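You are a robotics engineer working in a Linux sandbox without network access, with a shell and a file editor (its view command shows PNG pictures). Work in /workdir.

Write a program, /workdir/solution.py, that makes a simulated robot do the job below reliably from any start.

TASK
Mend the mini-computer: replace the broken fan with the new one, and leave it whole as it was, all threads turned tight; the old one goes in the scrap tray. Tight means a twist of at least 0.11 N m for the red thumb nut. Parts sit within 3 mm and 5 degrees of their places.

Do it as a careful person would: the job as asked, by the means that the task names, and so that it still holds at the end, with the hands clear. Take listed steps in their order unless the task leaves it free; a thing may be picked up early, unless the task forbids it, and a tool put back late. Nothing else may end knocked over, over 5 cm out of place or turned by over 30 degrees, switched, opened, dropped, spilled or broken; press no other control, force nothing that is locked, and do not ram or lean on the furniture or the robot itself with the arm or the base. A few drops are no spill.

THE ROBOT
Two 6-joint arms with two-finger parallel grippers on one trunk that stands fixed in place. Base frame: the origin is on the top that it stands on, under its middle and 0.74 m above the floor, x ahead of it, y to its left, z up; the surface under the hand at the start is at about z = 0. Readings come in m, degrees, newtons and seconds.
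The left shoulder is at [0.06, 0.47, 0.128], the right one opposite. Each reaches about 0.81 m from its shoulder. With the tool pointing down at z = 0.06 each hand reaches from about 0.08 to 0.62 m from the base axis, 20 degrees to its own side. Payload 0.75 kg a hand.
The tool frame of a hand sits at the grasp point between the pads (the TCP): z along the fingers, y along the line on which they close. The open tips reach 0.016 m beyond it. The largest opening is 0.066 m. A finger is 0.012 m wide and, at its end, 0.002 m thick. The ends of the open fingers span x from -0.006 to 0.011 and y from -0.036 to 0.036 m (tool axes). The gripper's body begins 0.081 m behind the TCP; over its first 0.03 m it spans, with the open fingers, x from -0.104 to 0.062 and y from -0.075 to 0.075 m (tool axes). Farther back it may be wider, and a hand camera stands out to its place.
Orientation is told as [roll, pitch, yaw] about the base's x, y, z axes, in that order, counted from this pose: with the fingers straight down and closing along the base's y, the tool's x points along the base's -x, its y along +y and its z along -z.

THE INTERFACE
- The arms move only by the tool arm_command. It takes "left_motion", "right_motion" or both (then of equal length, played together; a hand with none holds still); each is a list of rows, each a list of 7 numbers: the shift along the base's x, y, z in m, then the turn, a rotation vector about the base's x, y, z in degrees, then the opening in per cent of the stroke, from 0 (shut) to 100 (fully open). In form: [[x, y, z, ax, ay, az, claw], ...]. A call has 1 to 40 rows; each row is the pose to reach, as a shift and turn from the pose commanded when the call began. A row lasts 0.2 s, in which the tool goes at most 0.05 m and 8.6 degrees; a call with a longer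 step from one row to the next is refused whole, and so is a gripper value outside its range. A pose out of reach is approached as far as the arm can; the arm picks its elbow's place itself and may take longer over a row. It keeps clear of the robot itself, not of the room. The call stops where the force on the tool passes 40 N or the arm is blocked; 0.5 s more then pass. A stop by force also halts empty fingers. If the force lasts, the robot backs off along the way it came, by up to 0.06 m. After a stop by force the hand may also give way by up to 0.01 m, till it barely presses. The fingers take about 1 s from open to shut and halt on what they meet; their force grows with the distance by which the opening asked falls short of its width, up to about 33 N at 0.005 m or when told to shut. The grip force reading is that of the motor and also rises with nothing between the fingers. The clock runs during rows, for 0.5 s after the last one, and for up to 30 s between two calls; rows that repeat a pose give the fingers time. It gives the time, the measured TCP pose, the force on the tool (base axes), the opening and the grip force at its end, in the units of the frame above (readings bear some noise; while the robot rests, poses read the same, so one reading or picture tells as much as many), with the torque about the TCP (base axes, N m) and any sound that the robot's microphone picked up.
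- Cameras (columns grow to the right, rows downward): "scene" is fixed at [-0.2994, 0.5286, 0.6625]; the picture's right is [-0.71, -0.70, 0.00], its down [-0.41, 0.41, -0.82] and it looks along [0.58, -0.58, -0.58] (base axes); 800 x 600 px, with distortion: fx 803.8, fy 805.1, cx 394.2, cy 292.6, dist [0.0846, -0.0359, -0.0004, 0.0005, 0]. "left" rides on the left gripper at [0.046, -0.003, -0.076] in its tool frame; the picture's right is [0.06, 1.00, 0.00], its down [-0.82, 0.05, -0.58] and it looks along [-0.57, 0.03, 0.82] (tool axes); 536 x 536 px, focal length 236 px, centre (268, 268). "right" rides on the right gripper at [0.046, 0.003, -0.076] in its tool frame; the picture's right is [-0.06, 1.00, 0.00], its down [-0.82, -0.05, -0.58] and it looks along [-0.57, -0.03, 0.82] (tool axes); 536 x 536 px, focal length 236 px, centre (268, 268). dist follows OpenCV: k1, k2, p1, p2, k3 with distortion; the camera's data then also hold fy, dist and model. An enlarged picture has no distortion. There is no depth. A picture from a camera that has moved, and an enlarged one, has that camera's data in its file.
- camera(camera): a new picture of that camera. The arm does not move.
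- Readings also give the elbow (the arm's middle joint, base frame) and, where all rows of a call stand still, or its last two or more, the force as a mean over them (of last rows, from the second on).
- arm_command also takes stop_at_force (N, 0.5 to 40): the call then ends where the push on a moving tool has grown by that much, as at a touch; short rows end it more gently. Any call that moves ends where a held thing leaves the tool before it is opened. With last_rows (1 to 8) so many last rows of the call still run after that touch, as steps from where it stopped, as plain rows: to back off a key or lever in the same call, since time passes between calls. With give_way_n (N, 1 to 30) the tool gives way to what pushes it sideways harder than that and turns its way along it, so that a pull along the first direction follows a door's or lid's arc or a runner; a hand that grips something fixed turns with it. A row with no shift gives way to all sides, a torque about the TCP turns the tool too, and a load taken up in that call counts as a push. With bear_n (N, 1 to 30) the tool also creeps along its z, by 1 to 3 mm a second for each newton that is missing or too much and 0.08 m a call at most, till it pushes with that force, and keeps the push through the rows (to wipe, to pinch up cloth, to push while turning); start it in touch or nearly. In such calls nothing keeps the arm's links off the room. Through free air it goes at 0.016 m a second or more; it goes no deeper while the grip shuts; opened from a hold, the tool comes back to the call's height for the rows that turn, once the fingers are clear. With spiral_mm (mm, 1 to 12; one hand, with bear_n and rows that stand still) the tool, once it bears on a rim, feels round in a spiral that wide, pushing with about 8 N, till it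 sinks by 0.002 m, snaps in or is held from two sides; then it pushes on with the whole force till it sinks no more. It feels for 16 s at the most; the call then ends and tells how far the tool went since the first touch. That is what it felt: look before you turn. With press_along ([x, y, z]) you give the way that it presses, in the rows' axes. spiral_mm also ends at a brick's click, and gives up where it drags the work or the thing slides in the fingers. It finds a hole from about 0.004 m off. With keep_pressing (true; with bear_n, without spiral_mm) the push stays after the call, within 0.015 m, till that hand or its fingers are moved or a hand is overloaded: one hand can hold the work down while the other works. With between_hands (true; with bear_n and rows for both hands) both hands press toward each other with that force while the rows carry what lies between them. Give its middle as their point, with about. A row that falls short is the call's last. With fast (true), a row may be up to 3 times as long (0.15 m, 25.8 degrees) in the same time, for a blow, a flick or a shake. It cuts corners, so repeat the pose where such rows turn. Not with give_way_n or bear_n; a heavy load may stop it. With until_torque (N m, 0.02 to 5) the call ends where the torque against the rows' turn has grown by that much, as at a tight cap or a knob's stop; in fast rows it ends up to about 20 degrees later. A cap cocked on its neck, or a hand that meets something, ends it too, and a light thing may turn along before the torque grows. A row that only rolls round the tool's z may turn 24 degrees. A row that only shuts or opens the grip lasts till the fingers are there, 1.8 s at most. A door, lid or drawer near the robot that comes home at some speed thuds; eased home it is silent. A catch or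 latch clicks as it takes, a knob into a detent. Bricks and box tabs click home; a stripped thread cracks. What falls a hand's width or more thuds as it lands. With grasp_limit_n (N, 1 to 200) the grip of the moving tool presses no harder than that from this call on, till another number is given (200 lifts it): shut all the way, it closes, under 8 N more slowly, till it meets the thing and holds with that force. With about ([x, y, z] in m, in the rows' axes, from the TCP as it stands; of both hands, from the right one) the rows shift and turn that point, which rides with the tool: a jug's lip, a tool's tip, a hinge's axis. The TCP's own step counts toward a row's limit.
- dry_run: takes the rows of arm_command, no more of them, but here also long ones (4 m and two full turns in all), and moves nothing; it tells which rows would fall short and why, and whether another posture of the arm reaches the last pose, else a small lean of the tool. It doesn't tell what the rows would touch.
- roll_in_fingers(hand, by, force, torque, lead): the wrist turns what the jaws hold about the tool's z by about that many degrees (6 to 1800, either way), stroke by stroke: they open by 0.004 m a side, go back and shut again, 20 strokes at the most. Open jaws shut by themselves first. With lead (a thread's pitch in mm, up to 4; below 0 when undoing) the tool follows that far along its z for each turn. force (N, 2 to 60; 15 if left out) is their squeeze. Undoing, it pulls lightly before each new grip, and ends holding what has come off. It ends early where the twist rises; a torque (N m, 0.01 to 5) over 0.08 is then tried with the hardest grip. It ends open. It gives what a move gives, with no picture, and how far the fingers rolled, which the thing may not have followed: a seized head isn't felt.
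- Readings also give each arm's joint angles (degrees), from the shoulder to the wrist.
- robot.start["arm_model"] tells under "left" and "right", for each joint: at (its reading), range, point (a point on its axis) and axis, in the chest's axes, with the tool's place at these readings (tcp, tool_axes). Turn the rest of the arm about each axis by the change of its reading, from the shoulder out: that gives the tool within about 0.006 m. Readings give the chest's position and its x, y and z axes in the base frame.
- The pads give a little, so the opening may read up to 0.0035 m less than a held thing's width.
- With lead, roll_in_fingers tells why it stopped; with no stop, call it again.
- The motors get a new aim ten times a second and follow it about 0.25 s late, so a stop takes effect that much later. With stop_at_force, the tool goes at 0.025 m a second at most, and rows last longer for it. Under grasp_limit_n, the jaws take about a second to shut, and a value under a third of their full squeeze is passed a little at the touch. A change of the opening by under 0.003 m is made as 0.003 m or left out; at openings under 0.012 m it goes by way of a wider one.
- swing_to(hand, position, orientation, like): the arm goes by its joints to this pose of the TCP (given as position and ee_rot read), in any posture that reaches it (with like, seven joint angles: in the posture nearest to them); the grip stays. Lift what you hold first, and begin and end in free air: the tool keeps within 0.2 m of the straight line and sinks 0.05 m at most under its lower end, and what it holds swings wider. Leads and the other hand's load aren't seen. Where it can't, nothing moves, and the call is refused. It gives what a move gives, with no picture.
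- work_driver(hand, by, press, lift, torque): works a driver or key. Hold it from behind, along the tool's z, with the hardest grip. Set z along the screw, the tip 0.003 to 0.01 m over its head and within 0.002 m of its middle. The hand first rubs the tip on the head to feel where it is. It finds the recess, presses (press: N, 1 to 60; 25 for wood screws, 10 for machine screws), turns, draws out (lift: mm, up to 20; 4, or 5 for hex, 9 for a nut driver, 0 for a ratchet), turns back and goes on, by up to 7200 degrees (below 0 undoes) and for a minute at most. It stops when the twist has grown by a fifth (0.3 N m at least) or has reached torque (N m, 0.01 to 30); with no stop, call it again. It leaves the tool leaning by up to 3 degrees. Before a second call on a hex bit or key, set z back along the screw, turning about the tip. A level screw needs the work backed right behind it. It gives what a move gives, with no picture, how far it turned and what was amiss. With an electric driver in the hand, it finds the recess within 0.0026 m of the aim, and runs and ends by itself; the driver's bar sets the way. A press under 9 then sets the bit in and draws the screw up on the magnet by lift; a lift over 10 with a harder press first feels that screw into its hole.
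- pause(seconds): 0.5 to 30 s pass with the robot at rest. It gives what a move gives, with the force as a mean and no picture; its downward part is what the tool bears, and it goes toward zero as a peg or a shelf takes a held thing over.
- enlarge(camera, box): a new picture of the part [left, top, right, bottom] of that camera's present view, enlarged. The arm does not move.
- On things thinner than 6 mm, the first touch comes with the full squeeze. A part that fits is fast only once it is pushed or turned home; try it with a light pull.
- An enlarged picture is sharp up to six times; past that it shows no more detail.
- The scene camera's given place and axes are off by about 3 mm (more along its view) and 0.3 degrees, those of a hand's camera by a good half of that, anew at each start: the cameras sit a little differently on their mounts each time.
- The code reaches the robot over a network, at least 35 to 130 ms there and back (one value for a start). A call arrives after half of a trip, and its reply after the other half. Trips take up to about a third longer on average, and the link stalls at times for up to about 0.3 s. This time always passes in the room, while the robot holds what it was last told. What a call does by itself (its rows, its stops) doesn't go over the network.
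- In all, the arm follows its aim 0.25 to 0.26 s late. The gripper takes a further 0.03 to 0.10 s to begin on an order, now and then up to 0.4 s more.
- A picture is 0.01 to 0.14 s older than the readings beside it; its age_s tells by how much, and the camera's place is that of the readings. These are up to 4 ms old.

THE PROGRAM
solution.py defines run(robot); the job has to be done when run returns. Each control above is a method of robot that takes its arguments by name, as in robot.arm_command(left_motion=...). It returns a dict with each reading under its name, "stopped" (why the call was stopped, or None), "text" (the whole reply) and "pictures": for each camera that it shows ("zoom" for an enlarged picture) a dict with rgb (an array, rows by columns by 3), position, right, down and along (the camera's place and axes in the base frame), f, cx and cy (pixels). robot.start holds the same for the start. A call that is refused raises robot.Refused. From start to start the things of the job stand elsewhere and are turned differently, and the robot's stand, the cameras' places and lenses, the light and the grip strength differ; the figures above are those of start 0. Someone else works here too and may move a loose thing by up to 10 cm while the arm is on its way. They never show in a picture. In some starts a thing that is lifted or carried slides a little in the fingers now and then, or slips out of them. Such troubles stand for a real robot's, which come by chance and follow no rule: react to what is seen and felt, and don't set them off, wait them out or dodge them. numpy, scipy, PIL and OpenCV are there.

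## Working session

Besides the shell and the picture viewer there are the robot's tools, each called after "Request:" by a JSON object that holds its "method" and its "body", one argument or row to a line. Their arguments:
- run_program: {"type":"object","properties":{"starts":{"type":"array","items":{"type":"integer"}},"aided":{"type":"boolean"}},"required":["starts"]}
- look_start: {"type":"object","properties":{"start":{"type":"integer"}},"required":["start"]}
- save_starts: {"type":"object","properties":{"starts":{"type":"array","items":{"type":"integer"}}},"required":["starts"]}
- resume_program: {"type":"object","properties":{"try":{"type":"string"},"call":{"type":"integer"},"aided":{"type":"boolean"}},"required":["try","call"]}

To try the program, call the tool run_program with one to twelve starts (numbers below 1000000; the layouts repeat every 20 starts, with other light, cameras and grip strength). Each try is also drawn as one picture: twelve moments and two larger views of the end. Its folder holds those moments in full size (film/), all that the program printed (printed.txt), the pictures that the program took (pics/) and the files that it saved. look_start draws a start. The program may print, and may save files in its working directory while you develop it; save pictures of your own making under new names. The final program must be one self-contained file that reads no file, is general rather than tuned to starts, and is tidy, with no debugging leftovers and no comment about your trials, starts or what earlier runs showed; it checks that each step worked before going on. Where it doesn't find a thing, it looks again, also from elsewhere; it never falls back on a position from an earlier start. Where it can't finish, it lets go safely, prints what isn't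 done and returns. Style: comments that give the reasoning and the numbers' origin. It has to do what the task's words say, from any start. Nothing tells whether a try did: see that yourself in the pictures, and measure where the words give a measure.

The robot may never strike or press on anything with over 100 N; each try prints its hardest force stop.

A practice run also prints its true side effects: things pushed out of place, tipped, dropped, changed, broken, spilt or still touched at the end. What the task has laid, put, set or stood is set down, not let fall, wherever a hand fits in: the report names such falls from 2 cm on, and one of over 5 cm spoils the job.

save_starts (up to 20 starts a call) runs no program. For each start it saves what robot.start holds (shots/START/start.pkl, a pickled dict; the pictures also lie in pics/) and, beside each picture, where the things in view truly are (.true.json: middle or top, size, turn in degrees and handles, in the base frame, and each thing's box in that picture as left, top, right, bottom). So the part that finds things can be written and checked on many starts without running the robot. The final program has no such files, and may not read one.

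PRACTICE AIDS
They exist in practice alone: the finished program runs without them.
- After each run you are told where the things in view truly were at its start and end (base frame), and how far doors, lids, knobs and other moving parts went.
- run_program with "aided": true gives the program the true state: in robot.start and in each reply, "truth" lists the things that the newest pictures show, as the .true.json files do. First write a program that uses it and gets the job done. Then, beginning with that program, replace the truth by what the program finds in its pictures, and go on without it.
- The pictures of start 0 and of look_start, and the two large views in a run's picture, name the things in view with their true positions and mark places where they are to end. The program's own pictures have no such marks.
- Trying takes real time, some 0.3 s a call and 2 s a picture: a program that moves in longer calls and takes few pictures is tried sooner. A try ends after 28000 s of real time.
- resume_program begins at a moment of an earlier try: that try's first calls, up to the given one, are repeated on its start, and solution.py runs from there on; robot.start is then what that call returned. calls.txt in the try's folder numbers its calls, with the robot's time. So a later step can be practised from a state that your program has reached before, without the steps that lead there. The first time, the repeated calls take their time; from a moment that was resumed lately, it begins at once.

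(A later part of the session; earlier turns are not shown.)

View /workdir/w/o.png

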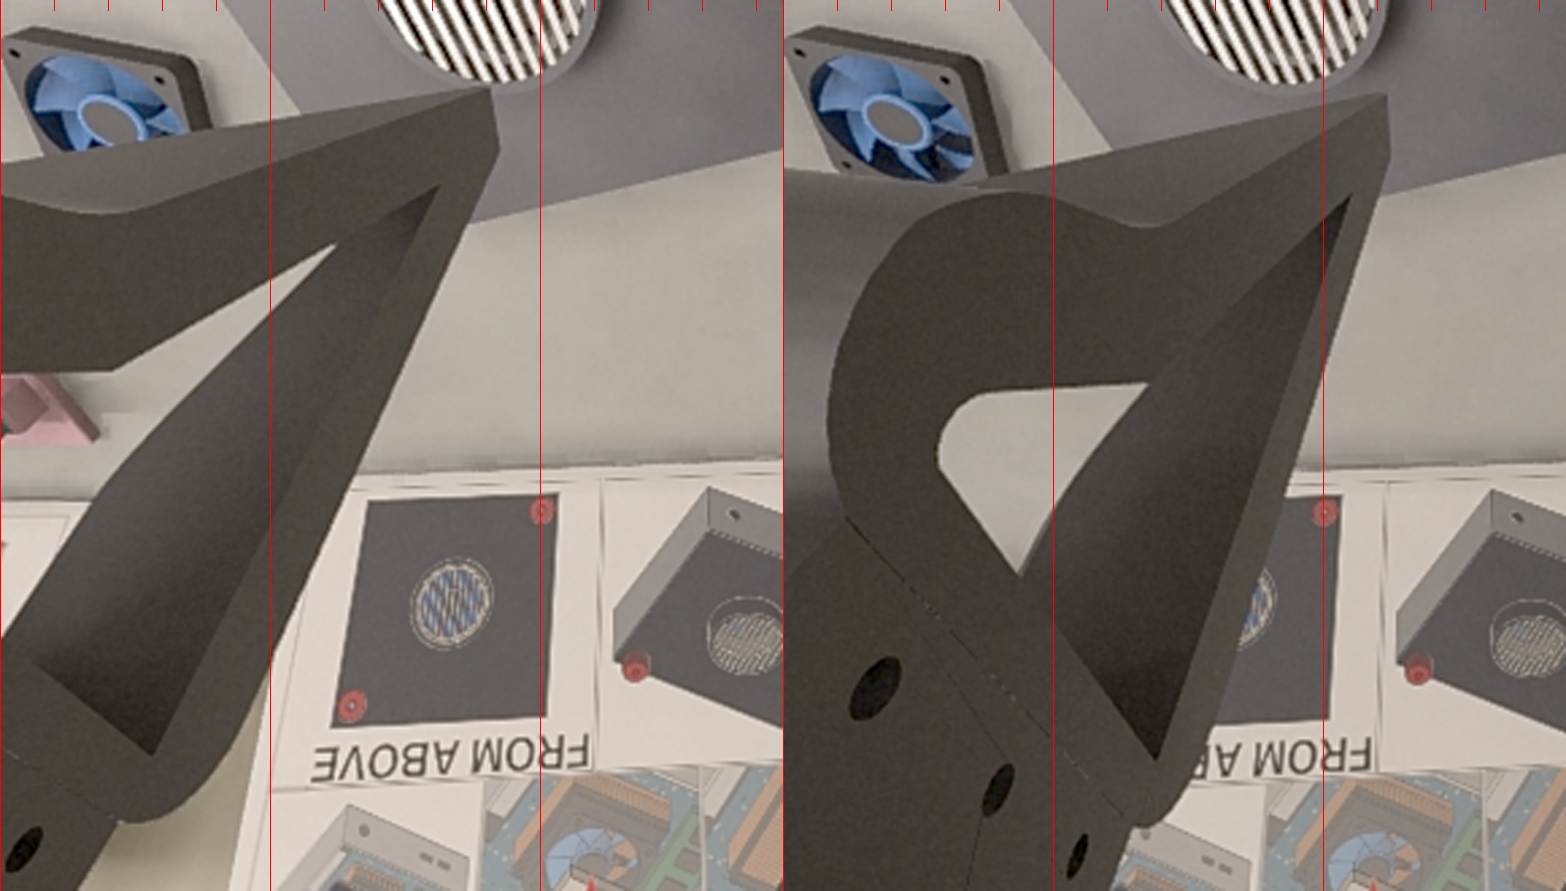

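```bash
cd /workdir; ls; ls src dev runs; cat src/10_geo.py; cat src/20_vision.py
```

```text
dev
pics
runs
shots
solution.py
src
start0
w
dev:
base0.py
fit0.py
kin0.py
lib0.py
mont.py
util.py
x0.py

runs:
002_start6
003_start0
004_start1
004_start11
004_start13
004_start18
004_start2
004_start4
005_start0
006_start0
007_start0
008_start0
009_start0
010_start0
011_start0

src:
10_geo.py
20_vision.py
import cv2
import numpy as np
from numpy.linalg import inv, norm
from scipy.spatial.transform import Rotation

MM = 0.001
UP = np.array([0.0, 0.0, 1.0])


# ---------------------------------------------------------------- poses (4 x 4; m and degrees)

def pose(position=(0, 0, 0), turn=(0, 0, 0)):
    """The pose with this position and this rotation vector."""
    T = np.eye(4)
    T[:3, :3] = Rotation.from_rotvec(np.array(turn, float), degrees=True).as_matrix()
    T[:3, 3] = position
    return T


def from_axes(axes, position):
    """The pose nearest to three rounded axes."""
    u, _, v = np.linalg.svd(np.array(axes, float).T)
    T = pose(position)
    T[:3, :3] = u @ v
    return T


def flat(x, y, z, yaw):
    return pose((x, y, z), (0, 0, yaw))


def spun(yaw):
    return flat(0, 0, 0, yaw)


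def raised(T, dz):
    return pose((0, 0, dz)) @ T


def apply(T, points):
    return np.asarray(points) @ T[:3, :3].T + T[:3, 3]


def turn_of(R):
    return Rotation.from_matrix(R[:3, :3]).as_rotvec(degrees=True)


def gap(A, B):
    """The shift and the turn, in base axes, that take pose A to pose B."""
    return np.r_[B[:3, 3] - A[:3, 3], turn_of(B[:3, :3] @ A[:3, :3].T)]


def moved(T, step):
    """The inverse of gap: T after that shift, and that turn about its own origin."""
    out = pose(T[:3, 3] + step[:3], step[3:])
    out[:3, :3] = out[:3, :3] @ T[:3, :3]
    return out


def yaw_of(T):
    return np.degrees(np.arctan2(T[1, 0] - T[0, 1], T[0, 0] + T[1, 1]))


def tilt_of(T):
    return np.degrees(np.arccos(np.clip(T[2, 2], -1, 1)))


def levelled(T, z):
    return flat(T[0, 3], T[1, 3], z, yaw_of(T))


def wrap(angle, period=360.0):
    return (angle + period / 2) % period - period / 2


def apart(A, B):
    return norm(A[:2, 3] - B[:2, 3])


# The tool's axes with the fingers straight down and no yaw.
FINGERS_DOWN = np.diag([-1.0, 1.0, -1.0, 1.0])


# ---------------------------------------------------------------- fitting shapes to pictures

# How the logarithms of red, green and blue change on crossing an edge outward. Logarithms make
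# an edge's strength independent of the light and of the camera's colour cast.
LIGHTER = np.array([1, 1, 1]) / 3
REDDER = np.array([1.0, -0.5, -0.5])
BLUER = np.array([-1.0, 0.0, 1.0])
WARMER = np.array([1.0, 0.0, 0.0])
ANY = np.zeros(3)


class Edges:
    """Points along the edges of a shape, in its own frame.

    out points across the edge, tone says how the colour changes that way, and drop is the height
    of the wall under the edge: where that wall faces the camera, its foot is the outline."""

    def __init__(self, point, out, tone, drop=0.0, along=None):
        self.point, self.out = np.array(point, float), np.array(out, float)
        self.tone = np.broadcast_to(tone, self.point.shape)
        self.drop = np.broadcast_to(drop, len(self.point))
        self.along = np.cross(UP, self.out) if along is None else np.array(along, float)

    def __add__(self, other):
        return Edges(*(np.concatenate([getattr(self, k), getattr(other, k)])
                       for k in ("point", "out", "tone", "drop", "along")))

    def every(self, n):
        return Edges(self.point[::n], self.out[::n], self.tone[::n], self.drop[::n], self.along[::n])

    def seen_from(self, eye):
        facing = ((eye - self.point) * self.out).sum(1) > 0
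        return self.point - (facing * self.drop)[:, None] * UP


def rectangle(half, z, tone, drop=0.0, corner=1.5, n=30):
    """The four sides of a rectangle (mm), without its corners."""
    point, out = [], []
    for o in np.array([[1, 0, 0], [0, 1, 0], [-1, 0, 0], [0, -1, 0]]):
        reach, length = np.broadcast_to(half, 2)[::1 if o[0] else -1]
        s = np.linspace(-1, 1, n)[:, None] * (length - corner)
        point += list(o * reach + s * np.cross(UP, o) + z * UP)
        out += [o] * n
    return Edges(np.array(point) * MM, out, tone, drop * MM)


def circle(radius, z, tone, drop=0.0, at=(0, 0), n=48):
    a = (np.arange(n) + 0.5) * 2 * np.pi / n
    out = np.c_[np.cos(a), np.sin(a), 0 * a]
    return Edges((out * radius + [*at, z]) * MM, out, tone, drop * MM)


class View:
    """A picture with its camera's pose; hidden marks the pixels that the robot itself covers."""

    def __init__(self, picture, camera_pose=None):
        self.data = picture
        self.pose = self.told_pose(picture) if camera_pose is None else camera_pose
        self.log = np.log(picture["rgb"].astype(np.float32) + 12)
        self.size = np.array(self.log.shape[1::-1])
        self.hidden = np.zeros(self.log.shape[:2], np.uint8)
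        self.focal = np.array([picture["f"], picture.get("fy", picture["f"])])
        self.centre = np.array([picture["cx"], picture["cy"]]) - 0.5

    @staticmethod
    def told_pose(picture):
        return from_axes([picture[k] for k in ("right", "down", "along")], picture["position"])

    def project(self, points):
        p = (points - self.pose[:3, 3]) @ self.pose[:3, :3]
        x = p[..., :2] / np.maximum(p[..., 2:], 0.004)
        if self.data.get("dist") is not None:
            k1, k2 = self.data["dist"][:2]
            r2 = np.minimum((x ** 2).sum(-1, keepdims=True), 1.0)
            x = x * (1 + k1 * r2 + k2 * r2 ** 2)
        return x * self.focal + self.centre

    def pixel_size(self, point):
        return norm(point - self.pose[:3, 3]) / self.focal[0]

    def hide(self, points, margin=2):
        """Mark the convex body with these corners as covering what lies behind it."""
        hull = cv2.convexHull(np.round(self.project(points)).astype(np.int32))
        cv2.fillConvexPoly(self.hidden, hull, 1)
        cv2.polylines(self.hidden, [hull], True, 1, 2 * margin + 1)

    def index(self, uv):
        """The flat index of the nearest pixels, and whether these show the room."""
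        ij = np.round(uv).astype(int)
        inside = ((ij >= 2) & (ij < self.size - 2)).all(-1)
        k = np.where(inside, ij[..., 1] * self.size[0] + ij[..., 0], 0)
        return k, inside & (self.hidden.ravel()[k] == 0)

    def crossing(self, edges, T):
        """Where the edge points of a shape at T lie, with their directions across and along."""
        points = edges.seen_from(apply(inv(T), self.pose[:3, 3]))
        uv = self.project(apply(T, points))
        along = self.project(apply(T, points + 1e-4 * edges.along)) - uv
        along /= norm(along, axis=1, keepdims=True) + 1e-12
        across = along[:, ::-1] * [1, -1]
        outward = self.project(apply(T, points + 1e-4 * edges.out)) - uv
        return points, uv, across * np.sign((outward * across).sum(1))[:, None], along


def strength(change, tone):
    """How strongly these colour changes go the expected way."""
    return np.where(tone.any(-1), (change * tone).sum(-1), norm(change, axis=-1) / np.sqrt(3))


def search(view, edges, poses, shifts, blur):
    """Scores (0 to 1) of a shape at each of the poses, shifted by each of the shifts.

    blur (m) is how far off an edge may be and still count. What is hidden scores a little, so
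    that a part half behind a finger is still found, but one wholly hidden is not."""
    sigma = max(0.8, blur / view.pixel_size(poses[0][:3, 3] + shifts.mean(0)))
    smooth = cv2.GaussianBlur(view.log, (0, 0), sigma)
    dv, du = (g.reshape(-1, 3) * 2.5 * sigma for g in np.gradient(smooth, axis=(0, 1)))
    scores = []
    for T in poses:
        points, _, across, _ = view.crossing(edges, pose(shifts.mean(0)) @ T)
        k, seen = view.index(view.project(apply(T, points) + shifts[:, None]))
        s = strength(du[k] * across[:, :1] + dv[k] * across[:, 1:], edges.tone)
        s = np.maximum(s / (abs(s) + 0.2), -0.3)
        scores.append(np.where(seen, s, 0.12).mean(1))
    return np.array(scores)


class Fit:
    """A shape's pose, the share of its visible edge points that lie on edges in the picture,
    the share that is visible, and the pose's covariance (shift and turn in base axes)."""

    def __init__(self, T, match, shown, spread):
        self.pose, self.match, self.shown, self.spread = T, match, shown, spread


def refine(view, edges, T, reach, doubt):
    """Pull a shape at about T onto the edges in the picture.

    reach (m) is how far to look for them at first; doubt holds the six standard deviations of T
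    (m, degrees), which keep what the picture can't tell where it was."""
    image = cv2.GaussianBlur(view.log, (0, 0), 0.7)
    prior, start = np.diag(1 / np.square(doubt)), T
    unit = np.array([1e-5] * 3 + [1e-2] * 3)
    span = float(np.clip(reach / view.pixel_size(T[:3, 3]), 3, 40))
    for span in [span * 0.55 ** i for i in range(8) if span * 0.55 ** i > 2.6] + [2.5, 2.0]:
        points, uv, across, along = view.crossing(edges, T)
        steps = np.arange(-np.ceil(span) - 1.5, np.ceil(span) + 1.6, 0.5)
        line = uv[:, None] + steps[:, None] * across[:, None]
        profile = np.mean([cv2.remap(image, (line + k * along[:, None]).astype(np.float32), None,
                                     cv2.INTER_LINEAR, borderMode=cv2.BORDER_REPLICATE)
                           for k in (-1.5, 0, 1.5)], axis=0)
        s = strength(profile[:, 4:] - profile[:, :-4], edges.tone[:, None])
        steps = steps[2:-2]
        peak = (s[:, 1:-1] >= s[:, :-2]) & (s[:, 1:-1] >= s[:, 2:]) & (s[:, 1:-1] > 0.04)
        rank = peak * np.sqrt(abs(s[:, 1:-1])) * np.exp(-0.5 * (steps[1:-1] / span) ** 2)
        row, i = np.arange(len(uv)), rank.argmax(1) + 1
        a, b, c = s[row, i - 1], s[row, i], s[row, i + 1]
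        offset = steps[i] + 0.25 * (a - c) / np.minimum(a - 2 * b + c, -1e-6) * peak.any(1)
        found = uv + offset[:, None] * across
        seen = view.index(uv)[1]
        good = seen & view.index(found)[1] & peak.any(1)

        def miss(T):
            return ((view.project(apply(T, points)) - found) * across).sum(1)

        for k in range(5):
            r = miss(T)
            J = np.array([miss(moved(T, d)) - r for d in np.diag(unit)]).T / unit
            scale = max(0.6, span * 0.6 ** (k + 1))
            w = good / (1 + (r / scale) ** 2) ** 2 / scale ** 2
            information = J.T @ (J * w[:, None]) + prior
            T = moved(T, -np.linalg.solve(information, J.T @ (w * r) + prior @ gap(start, T)))
    on_edge = good & (abs(miss(T)) < max(0.8, 0.25 * MM / view.pixel_size(T[:3, 3])))
    return Fit(T, on_edge.sum() / max(seen.sum(), 1), seen.mean(), inv(information))
```

```bash
cd /workdir; cat dev/lib0.py; cat dev/util.py; cat dev/mont.py
```

```text
import numpy as np, cv2, pickle, os, time
from scipy.spatial.transform import Rotation as Rot
R0=np.diag([-1.,1.,-1.])
def Rrpy(a): return Rot.from_euler('xyz',a,degrees=True).as_matrix()@R0
def rv(R): return Rot.from_matrix(R).as_rotvec(degrees=True)
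np.set_printoptions(precision=4,suppress=True,linewidth=200)
class Bot:
    def __init__(s,robot):
        s.robot=robot; s.r=robot.start; s.log=[]
        s.claw={h:100 for h in('left','right')}
    def pose(s,h): return np.array(s.r[h+'_position']),Rrpy(s.r[h+'_ee_rot'])
    def call(s,name,**k):
        r=getattr(s.robot,name)(**k)
        if 'left_position' in r: s.r=r
        return r
    def shift(s,h,d,w=(0,0,0),step=0.04,hold=0,**k):
        d=np.array(d,float);w=np.array(w,float)
        n=int(max(1,np.ceil(np.linalg.norm(d)/step),np.ceil(np.linalg.norm(w)/8)))
        rows=[[*(d*i/n),*(w*i/n),s.claw[h]] for i in list(range(1,n+1))+[n]*hold]
        return s.call('arm_command',**{h+'_motion':[[float(x) for x in r] for r in rows]},**k)
    def goto(s,h,p,R,it=1,**k):
        for i in range(it):
            p0,Rc=s.pose(h)
            s.shift(h,np.array(p)-p0,rv(R@Rc.T),**k)
        p0,Rc=s.pose(h)
        return (np.array(p)-p0)*1000,rv(R@Rc.T)
    def snap(s,cam,box=None,tag=''):
        r=s.robot.camera(camera=cam) if box is None else s.robot.enlarge(camera=cam,box=box)
        p=r['pictures'][cam if box is None else 'zoom']
        s.log.append(dict(tag=tag,cam=cam,box=box,pic=p,r={k:v for k,v in s.r.items() if k!='pictures'},truth=r.get('truth')))
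        return p
    def dump(s): pickle.dump(s.log,open('log.pkl','wb'))
    def show(s,h,t=''):
        r=s.r; print(t,r['time_s'],r[h+'_position'],r[h+'_ee_rot'],'F',r[h+'_ft_force'],'T',r[h+'_torque'],'w',r[h+'_grip_width'],r[h+'_finger_force'],'q',r[h+'_joint angles'],r['stopped'])
import numpy as np, cv2
from scipy.spatial.transform import Rotation as Rot
from scipy.ndimage import map_coordinates
def T_of(R,p):
    T=np.eye(4);T[:3,:3]=R;T[:3,3]=p;return T
def Tz(x,y,z,yaw): return T_of(Rot.from_euler('z',yaw,degrees=True).as_matrix(),[x,y,z])
def camT(p):
    M=np.c_[p['right'],p['down'],p['along']];u,_,v=np.linalg.svd(M);return T_of(u@v,p['position'])
def app(T,P): return P@T[:3,:3].T+T[:3,3]
def proj(p,Pc):
    x=Pc[:,:2]/Pc[:,2:]
    if 'dist' in p:
        k1,k2,p1,p2,k3=p['dist'];r2=(x**2).sum(1);a,b=x.T
        g=1+k1*r2+k2*r2**2+k3*r2**3
        x=np.c_[a*g+2*p1*a*b+p2*(r2+2*a*a),b*g+p1*(r2+2*b*b)+2*p2*a*b]
    return x*[p['f'],p.get('fy',p['f'])]+[p['cx']-0.5,p['cy']-0.5]
def square(h,z,n=40,m=0.95):
    s=np.linspace(-m,m,n)*h;P=[];O=[]
    for a in range(4):
        c,si=np.cos(a*np.pi/2),np.sin(a*np.pi/2);o=np.array([c,si,0]);t=np.array([-si,c,0])
        P.append(o*h+s[:,None]*t+[0,0,z]);O.append(np.tile(o,(n,1)))
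    return np.vstack(P),np.vstack(O)
def circle(r,z,n=48,c=(0,0)):
    a=np.arange(n)*2*np.pi/n;O=np.c_[np.cos(a),np.sin(a),0*a];return O*r+[c[0],c[1],z],O
def fit(p,X,edges,ranges=(12,6,3,2),show=None,prior=None):
    """X: object->camera. edges: list of (P,O,channel weights)"""
    img=cv2.GaussianBlur(p['rgb'].astype(np.float32),(0,0),0.7);img=np.log(img+15);H,W=img.shape[:2]
    P=np.vstack([e[0] for e in edges]);O=np.vstack([e[1] for e in edges]);C=np.vstack([np.tile(e[2],(len(e[0]),1)) for e in edges])
    Tn=np.cross([0,0,1],O)
    for rg in ranges:
        u=proj(p,app(X,P));t=proj(p,app(X,P+1e-4*Tn))-u;t/=np.linalg.norm(t,axis=1)[:,None]
        n=np.c_[t[:,1],-t[:,0]];n*=np.sign(((proj(p,app(X,P+1e-4*O))-u)*n).sum(1))[:,None]
        s=np.arange(-rg-1,rg+1.01,0.5)
        pts=u[:,None]+s[None,:,None]*n[:,None]
        pr=sum(sum(map_coordinates(img[...,c],[pts[...,1]+k*t[:,1:],pts[...,0]+k*t[:,:1]],order=1,mode='nearest') for k in(-1,0,1))*C[:,c:c+1] for c in range(3))/3
        g=pr[:,2:]-pr[:,:-2];ss=s[1:-1]
        i=np.argmax((g*np.exp(-0.5*(ss/rg)**2))[:,1:-1],1)+1;k=np.arange(len(i))
        a,b,c=g[k,i-1],g[k,i],g[k,i+1];d=ss[i]+0.5*np.clip(0.5*(a-c)/np.minimum(a-2*b+c,-1e-9),-1,1)
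        ok=(b>0.03)&(b>=a)&(b>=c)&(u[:,0]>2)&(u[:,0]<W-3)&(u[:,1]>2)&(u[:,1]<H-3)
        q=u+d[:,None]*n
        for it in range(8):
            def res(X): return ((proj(p,app(X,P))-q)*n).sum(1)
            r=res(X);J=np.zeros((len(r),6))
            def upd(X,v): return X@T_of(Rot.from_rotvec(v[3:]).as_matrix(),v[:3])
            for j in range(6):
                v=np.zeros(6);v[j]=1e-6;J[:,j]=(res(upd(X,v))-r)/1e-6
            sc=max(0.25,rg*0.5*0.7**it);w=ok/(1+(r/sc)**2)**2
            X=upd(X,-np.linalg.solve(J.T@(J*w[:,None])+np.diag([1e4]*3+[1e2]*3),J.T@(w*r)))
    r=res(X);inl=ok&(abs(r)<0.7)
    if show:
        im=cv2.resize(p['rgb'][:,:,::-1],None,fx=2,fy=2,interpolation=cv2.INTER_CUBIC)
        for a,b in zip(proj(p,app(X,P)),inl): cv2.circle(im,(int(a[0]*2+1),int(a[1]*2+1)),1,(0,255,0) if b else (255,0,255),-1)
        cv2.imwrite(show,im)
    return X,inl,r
def back(p,X,uv,z):
    d=np.array([(uv[0]+.5-p['cx'])/p['f'],(uv[1]+.5-p['cy'])/p['f'],1]);Y=np.linalg.inv(X);d=Y[:3,:3]@d;o=Y[:3,3]
    return o+d*(z-o[2])/d[2]
class Kin:
    def __init__(s,start,h):
        m=start['arm_model'][h];k=[i for i,r in enumerate(m['range']) if r[1]>r[0]];s.k=k
        s.at=np.array(m['at'])[k];s.rng=np.array(m['range'])[k]
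        s.ax=np.array(m['axis'])[k];s.ax/=np.linalg.norm(s.ax,axis=1)[:,None]
        o=np.array(start['chest position']);s.pt=np.array(m['point'])[k]+o
        u,_,v=np.linalg.svd(np.array(m['tool_axes']).T);s.T0=T_of(u@v,np.array(m['tcp'])+o)
    def fk(s,q,jac=False):
        T=np.eye(4);A=[];P=[]
        Rs=Rot.from_rotvec(s.ax*np.radians(q-s.at)[:,None]).as_matrix()
        for R,a,p in zip(Rs,s.ax,s.pt):
            A.append(T[:3,:3]@a);P.append(T[:3,:3]@p+T[:3,3]);T=T@T_of(R,p-R@p)
        T=T@s.T0
        if not jac: return T
        A=np.array(A);return T,np.vstack([np.cross(A,T[:3,3]-np.array(P)).T,A.T])*np.pi/180
    def ik(s,G,q):
        q=np.array(q,float)
        for i in range(40):
            T,J=s.fk(q,True);e=np.r_[G[:3,3]-T[:3,3],Rot.from_matrix(G[:3,:3]@T[:3,:3].T).as_rotvec()]
            if abs(e).max()<1e-6: break
            d=np.linalg.solve(J.T@J+1e-9*np.eye(6),J.T@e);q=np.clip(q+d*min(1,15/abs(d).max()),*s.rng.T)
        return q,abs(e).max()
gray=np.array([1,1,1])/3;red=np.array([-1,.5,.5])/2
LID=[(*square(0.07,0.045),gray)]
inv=np.linalg.inv
class X(Bot):
    def __init__(s,robot):
        Bot.__init__(s,robot);s.D={h:np.eye(4) for h in s.claw}
        for h in s.claw: s.claw[h]=min(100,s.r[h+'_grip_width']/0.066*100)
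    def Tr(s,h): return T_of(s.pose(h)[1],s.pose(h)[0])
    def true(s,h): return s.Tr(h)@s.D[h]
    def fix(s,h,W,E,tag='fix',ranges=(25,20,12,6,3,2)):
        p=s.snap(h,tag=tag);M=inv(s.Tr(h))@camT(p)
        Xo,inl,r=fit(p,inv(s.true(h)@M)@W,E,ranges=ranges,show=f'fit{len(s.log)}.png')
        s.D[h]=inv(s.Tr(h))@W@inv(Xo)@inv(M);print('fix',inl.sum(),s.D[h][:3,3]*1000,rv(s.D[h][:3,:3]))
    def to(s,h,p,yaw,it=2,tol=0.7,**k):
        G=T_of(Rrpy([0,0,yaw]),p)@inv(s.D[h])
        for i in range(it):
            e=s.goto(h,G[:3,3],G[:3,:3],**k)
            if np.linalg.norm(e[0])<tol or s.r['stopped']: break
        print('to',np.array(p),'err',e[0].round(1),e[1].round(1),i+1,s.r['stopped'] or '')
    def grip(s,h,c,**k):
        s.claw[h]=c;s.shift(h,[0,0,0],**k);s.show(h,'grip')
    def extra(s):
        print('   ',[l for l in s.r['text'].split('\n') if not l.startswith(('left','right','chest','time','truth'))])
    def truth(s,names=('mini-computer','red thumb nut')):
        r=s.robot.camera(camera='scene')
        for t in r['truth']:
            if t['name'] in names and 'centre' in t: print('   T',t['name'],t['centre'],t['yaw'],t['tilt'])
    def save(s): pickle.dump((s.D,s.claw),open('state.pkl','wb'));s.dump()
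    def load(s,run): s.D,s.claw=pickle.load(open(f'/workdir/runs/{run}/state.pkl','rb'))
import glob,pickle,json,sys
def load_src(g,upto='99'):
    for f in sorted(glob.glob('/workdir/src/*.py')):
        if f.split('/')[-1][:2]<=upto: exec(compile(open(f).read(),f,'exec'),g)
    g['np'].set_printoptions(precision=2,suppress=True,linewidth=200)
def draw(g,view,items,scale=1):
    cv2,np=g['cv2'],g['np']
    im=view.data['rgb'][:,:,::-1].copy();im=(255*(im/255)**0.8).astype(np.uint8)
    im[view.hidden>0]=(im[view.hidden>0]*0.7+[60,0,0]).astype(np.uint8)
    im=cv2.resize(im,None,fx=scale,fy=scale,interpolation=cv2.INTER_CUBIC)
    for (E,T),col in zip(items,[(0,255,0),(255,0,255),(0,255,255),(255,255,0)]*5):
        for a in view.crossing(E,T)[1]:
            if abs(a).max()<3000: cv2.circle(im,(int((a[0]+.5)*scale*16-8),int((a[1]+.5)*scale*16-8)),12,col,-1,cv2.LINE_AA,4)
    return im
def sheet(g,ims,cols,sz=None,path='/workdir/w/o.png'):
    cv2,np=g['cv2'],g['np']
    if sz: ims=[cv2.resize(i,(sz,int(sz*i.shape[0]/i.shape[1])),interpolation=cv2.INTER_AREA) for i in ims]
    H=max(i.shape[0] for i in ims);W=max(i.shape[1] for i in ims)
    ims=[np.pad(i,((0,H-i.shape[0]),(0,W-i.shape[1]),(0,0))) for i in ims]
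    while len(ims)%cols: ims.append(ims[0]*0)
    cv2.imwrite(path,np.vstack([np.hstack(ims[i:i+cols]) for i in range(0,len(ims),cols)]))
import sys,glob,cv2,numpy as np
# usage: mont.py run cols size pattern-or-indices
run=sys.argv[1];cols=int(sys.argv[2]);sz=int(sys.argv[3]);sel=sys.argv[4:]
fs=sorted(glob.glob(f'/workdir/runs/{run}/pics/*.png'),key=lambda f:int(f.split('/')[-1].split('_')[0]))
if sel and sel[0].isalpha(): fs=[f for f in fs if any(k in f.split('/')[-1] for k in sel[0].split('X'))];sel=sel[1:]
if sel and ':' in sel[0]: a=[int(x) if x else None for x in sel[0].split(':')];fs=fs[slice(*a)]
elif sel: fs=[f for f in fs if str(int(f.split('/')[-1].split('_')[0])) in sel]
ims=[]
for f in fs:
    im=cv2.imread(f);s=sz/max(im.shape[:2]);im=cv2.resize(im,None,fx=s,fy=s,interpolation=cv2.INTER_AREA);o=np.zeros((sz,sz,3),np.uint8);o[:im.shape[0],:im.shape[1]]=(255*(im[:sz,:sz]/255)**0.8)
    cv2.putText(o,f.split('/')[-1][:-4],(5,18),0,0.55,(0,255,255),1);ims.append(o)
while len(ims)%cols: ims.append(ims[0]*0)
cv2.imwrite('/workdir/w/o.png',np.vstack([np.hstack(ims[i:i+cols]) for i in range(0,len(ims),cols)]));print(len(fs))
```

View /workdir/start0/pics/000_scene.png

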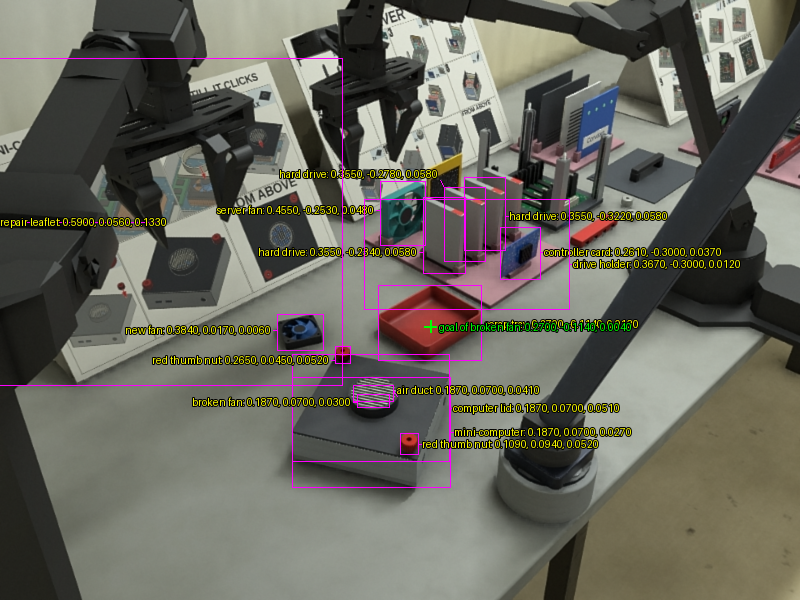

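```bash
cd /workdir; python dev/mont.py 008_start0 4 400 leftXzoom 0:16; ls runs/008_start0/pics | head -50; cat runs/011_start0/printed.txt | head -60
```

```text
16
151_scene.json
151_scene.png
152_left.json
152_left.png
156_left.json
156_left.png
157_zoom.json
157_zoom.png
163_zoom.json
163_zoom.png
165_left.json
165_left.png
167_left.json
167_left.png
168_scene.json
168_scene.png
170_left.json
170_left.png
171_scene.json
171_scene.png
176_scene.json
176_scene.png
179_left.json
179_left.png
182_left.json
182_left.png
186_left.json
186_left.png
187_zoom.json
187_zoom.png
188_zoom.json
188_zoom.png
194_zoom.json
194_zoom.png
196_zoom.json
196_zoom.png
198_zoom.json
198_zoom.png
199_scene.json
199_scene.png
201_left.json
201_left.png
206_scene.json
206_scene.png
209_zoom.json
209_zoom.png
213_left.json
213_left.png
217_left.json
217_left.png
to [0.13 0.24 0.1 ] err [ -1.6   3.5 -14.1] [ 1.   0.4 -0.3] 1 
to [0.13  0.24  0.035] err [ 1.1 -0.9 -4.3] [ 0.8  0.4 -0. ] 1 
grip 661.1 [0.1268, 0.2406, 0.0226] [-0.7, 0.2, 24.9] F [0.4, 0.6, -0.5] T [-0.15, 0.0, 0.04] w 0.0657 0.1 q [73.7, -6.9, 0.0, 141.6, 0.2, 44.7, 98.4] None
   T mini-computer [0.188, 0.079, 0.027] -63.0 0
   T air duct [0.231, 0.251, 0.009] -62.0 0
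   T new fan [0.384, 0.017, 0.006] 65.0 0
   T broken fan [0.128, 0.242, 0.006] -63.0 0
to [0.188 0.079 0.12 ] err [ 0.8  0.8 -5.4] [ 0.5 -0.2  0.5] 1 
to [0.188 0.079 0.075] err [-0.8  2.2 -4.1] [ 0.4  0.2 -0. ] 1 
to [0.228 0.079 0.075] err [ 0.6 -2.5  4.7] [-0.6  0.1  0.1] 1 
to [0.188 0.079 0.075] err [-2.2  1.5  8.7] [-1.8 -1.4 -1. ] 1 
to [0.266  0.0537 0.08  ] err [ 3.4 -1.1 -6.8] [-0.6  1.   1. ] 1 
to [0.384 0.017 0.09 ] err [-1.3 -0.4  1.4] [-0.2  0.1 -0.6] 1 
to [0.384 0.017 0.045] err [1.5 0.5 2.7] [ 0.1 -0.4  0.1] 2 
to [0.231 0.251 0.1  ] err [ -3.1   2.2 -17.1] [-0.8  1.6  0.6] 1 
to [0.231 0.251 0.05 ] err [ 0.1 -0.8 -5.5] [ 0.4  0.7 -0.3] 1 
to [0.29  0.251 0.05 ] err [ 4.1 -1.   3.4] [ 0.2 -0.2 -0.2] 1 
```

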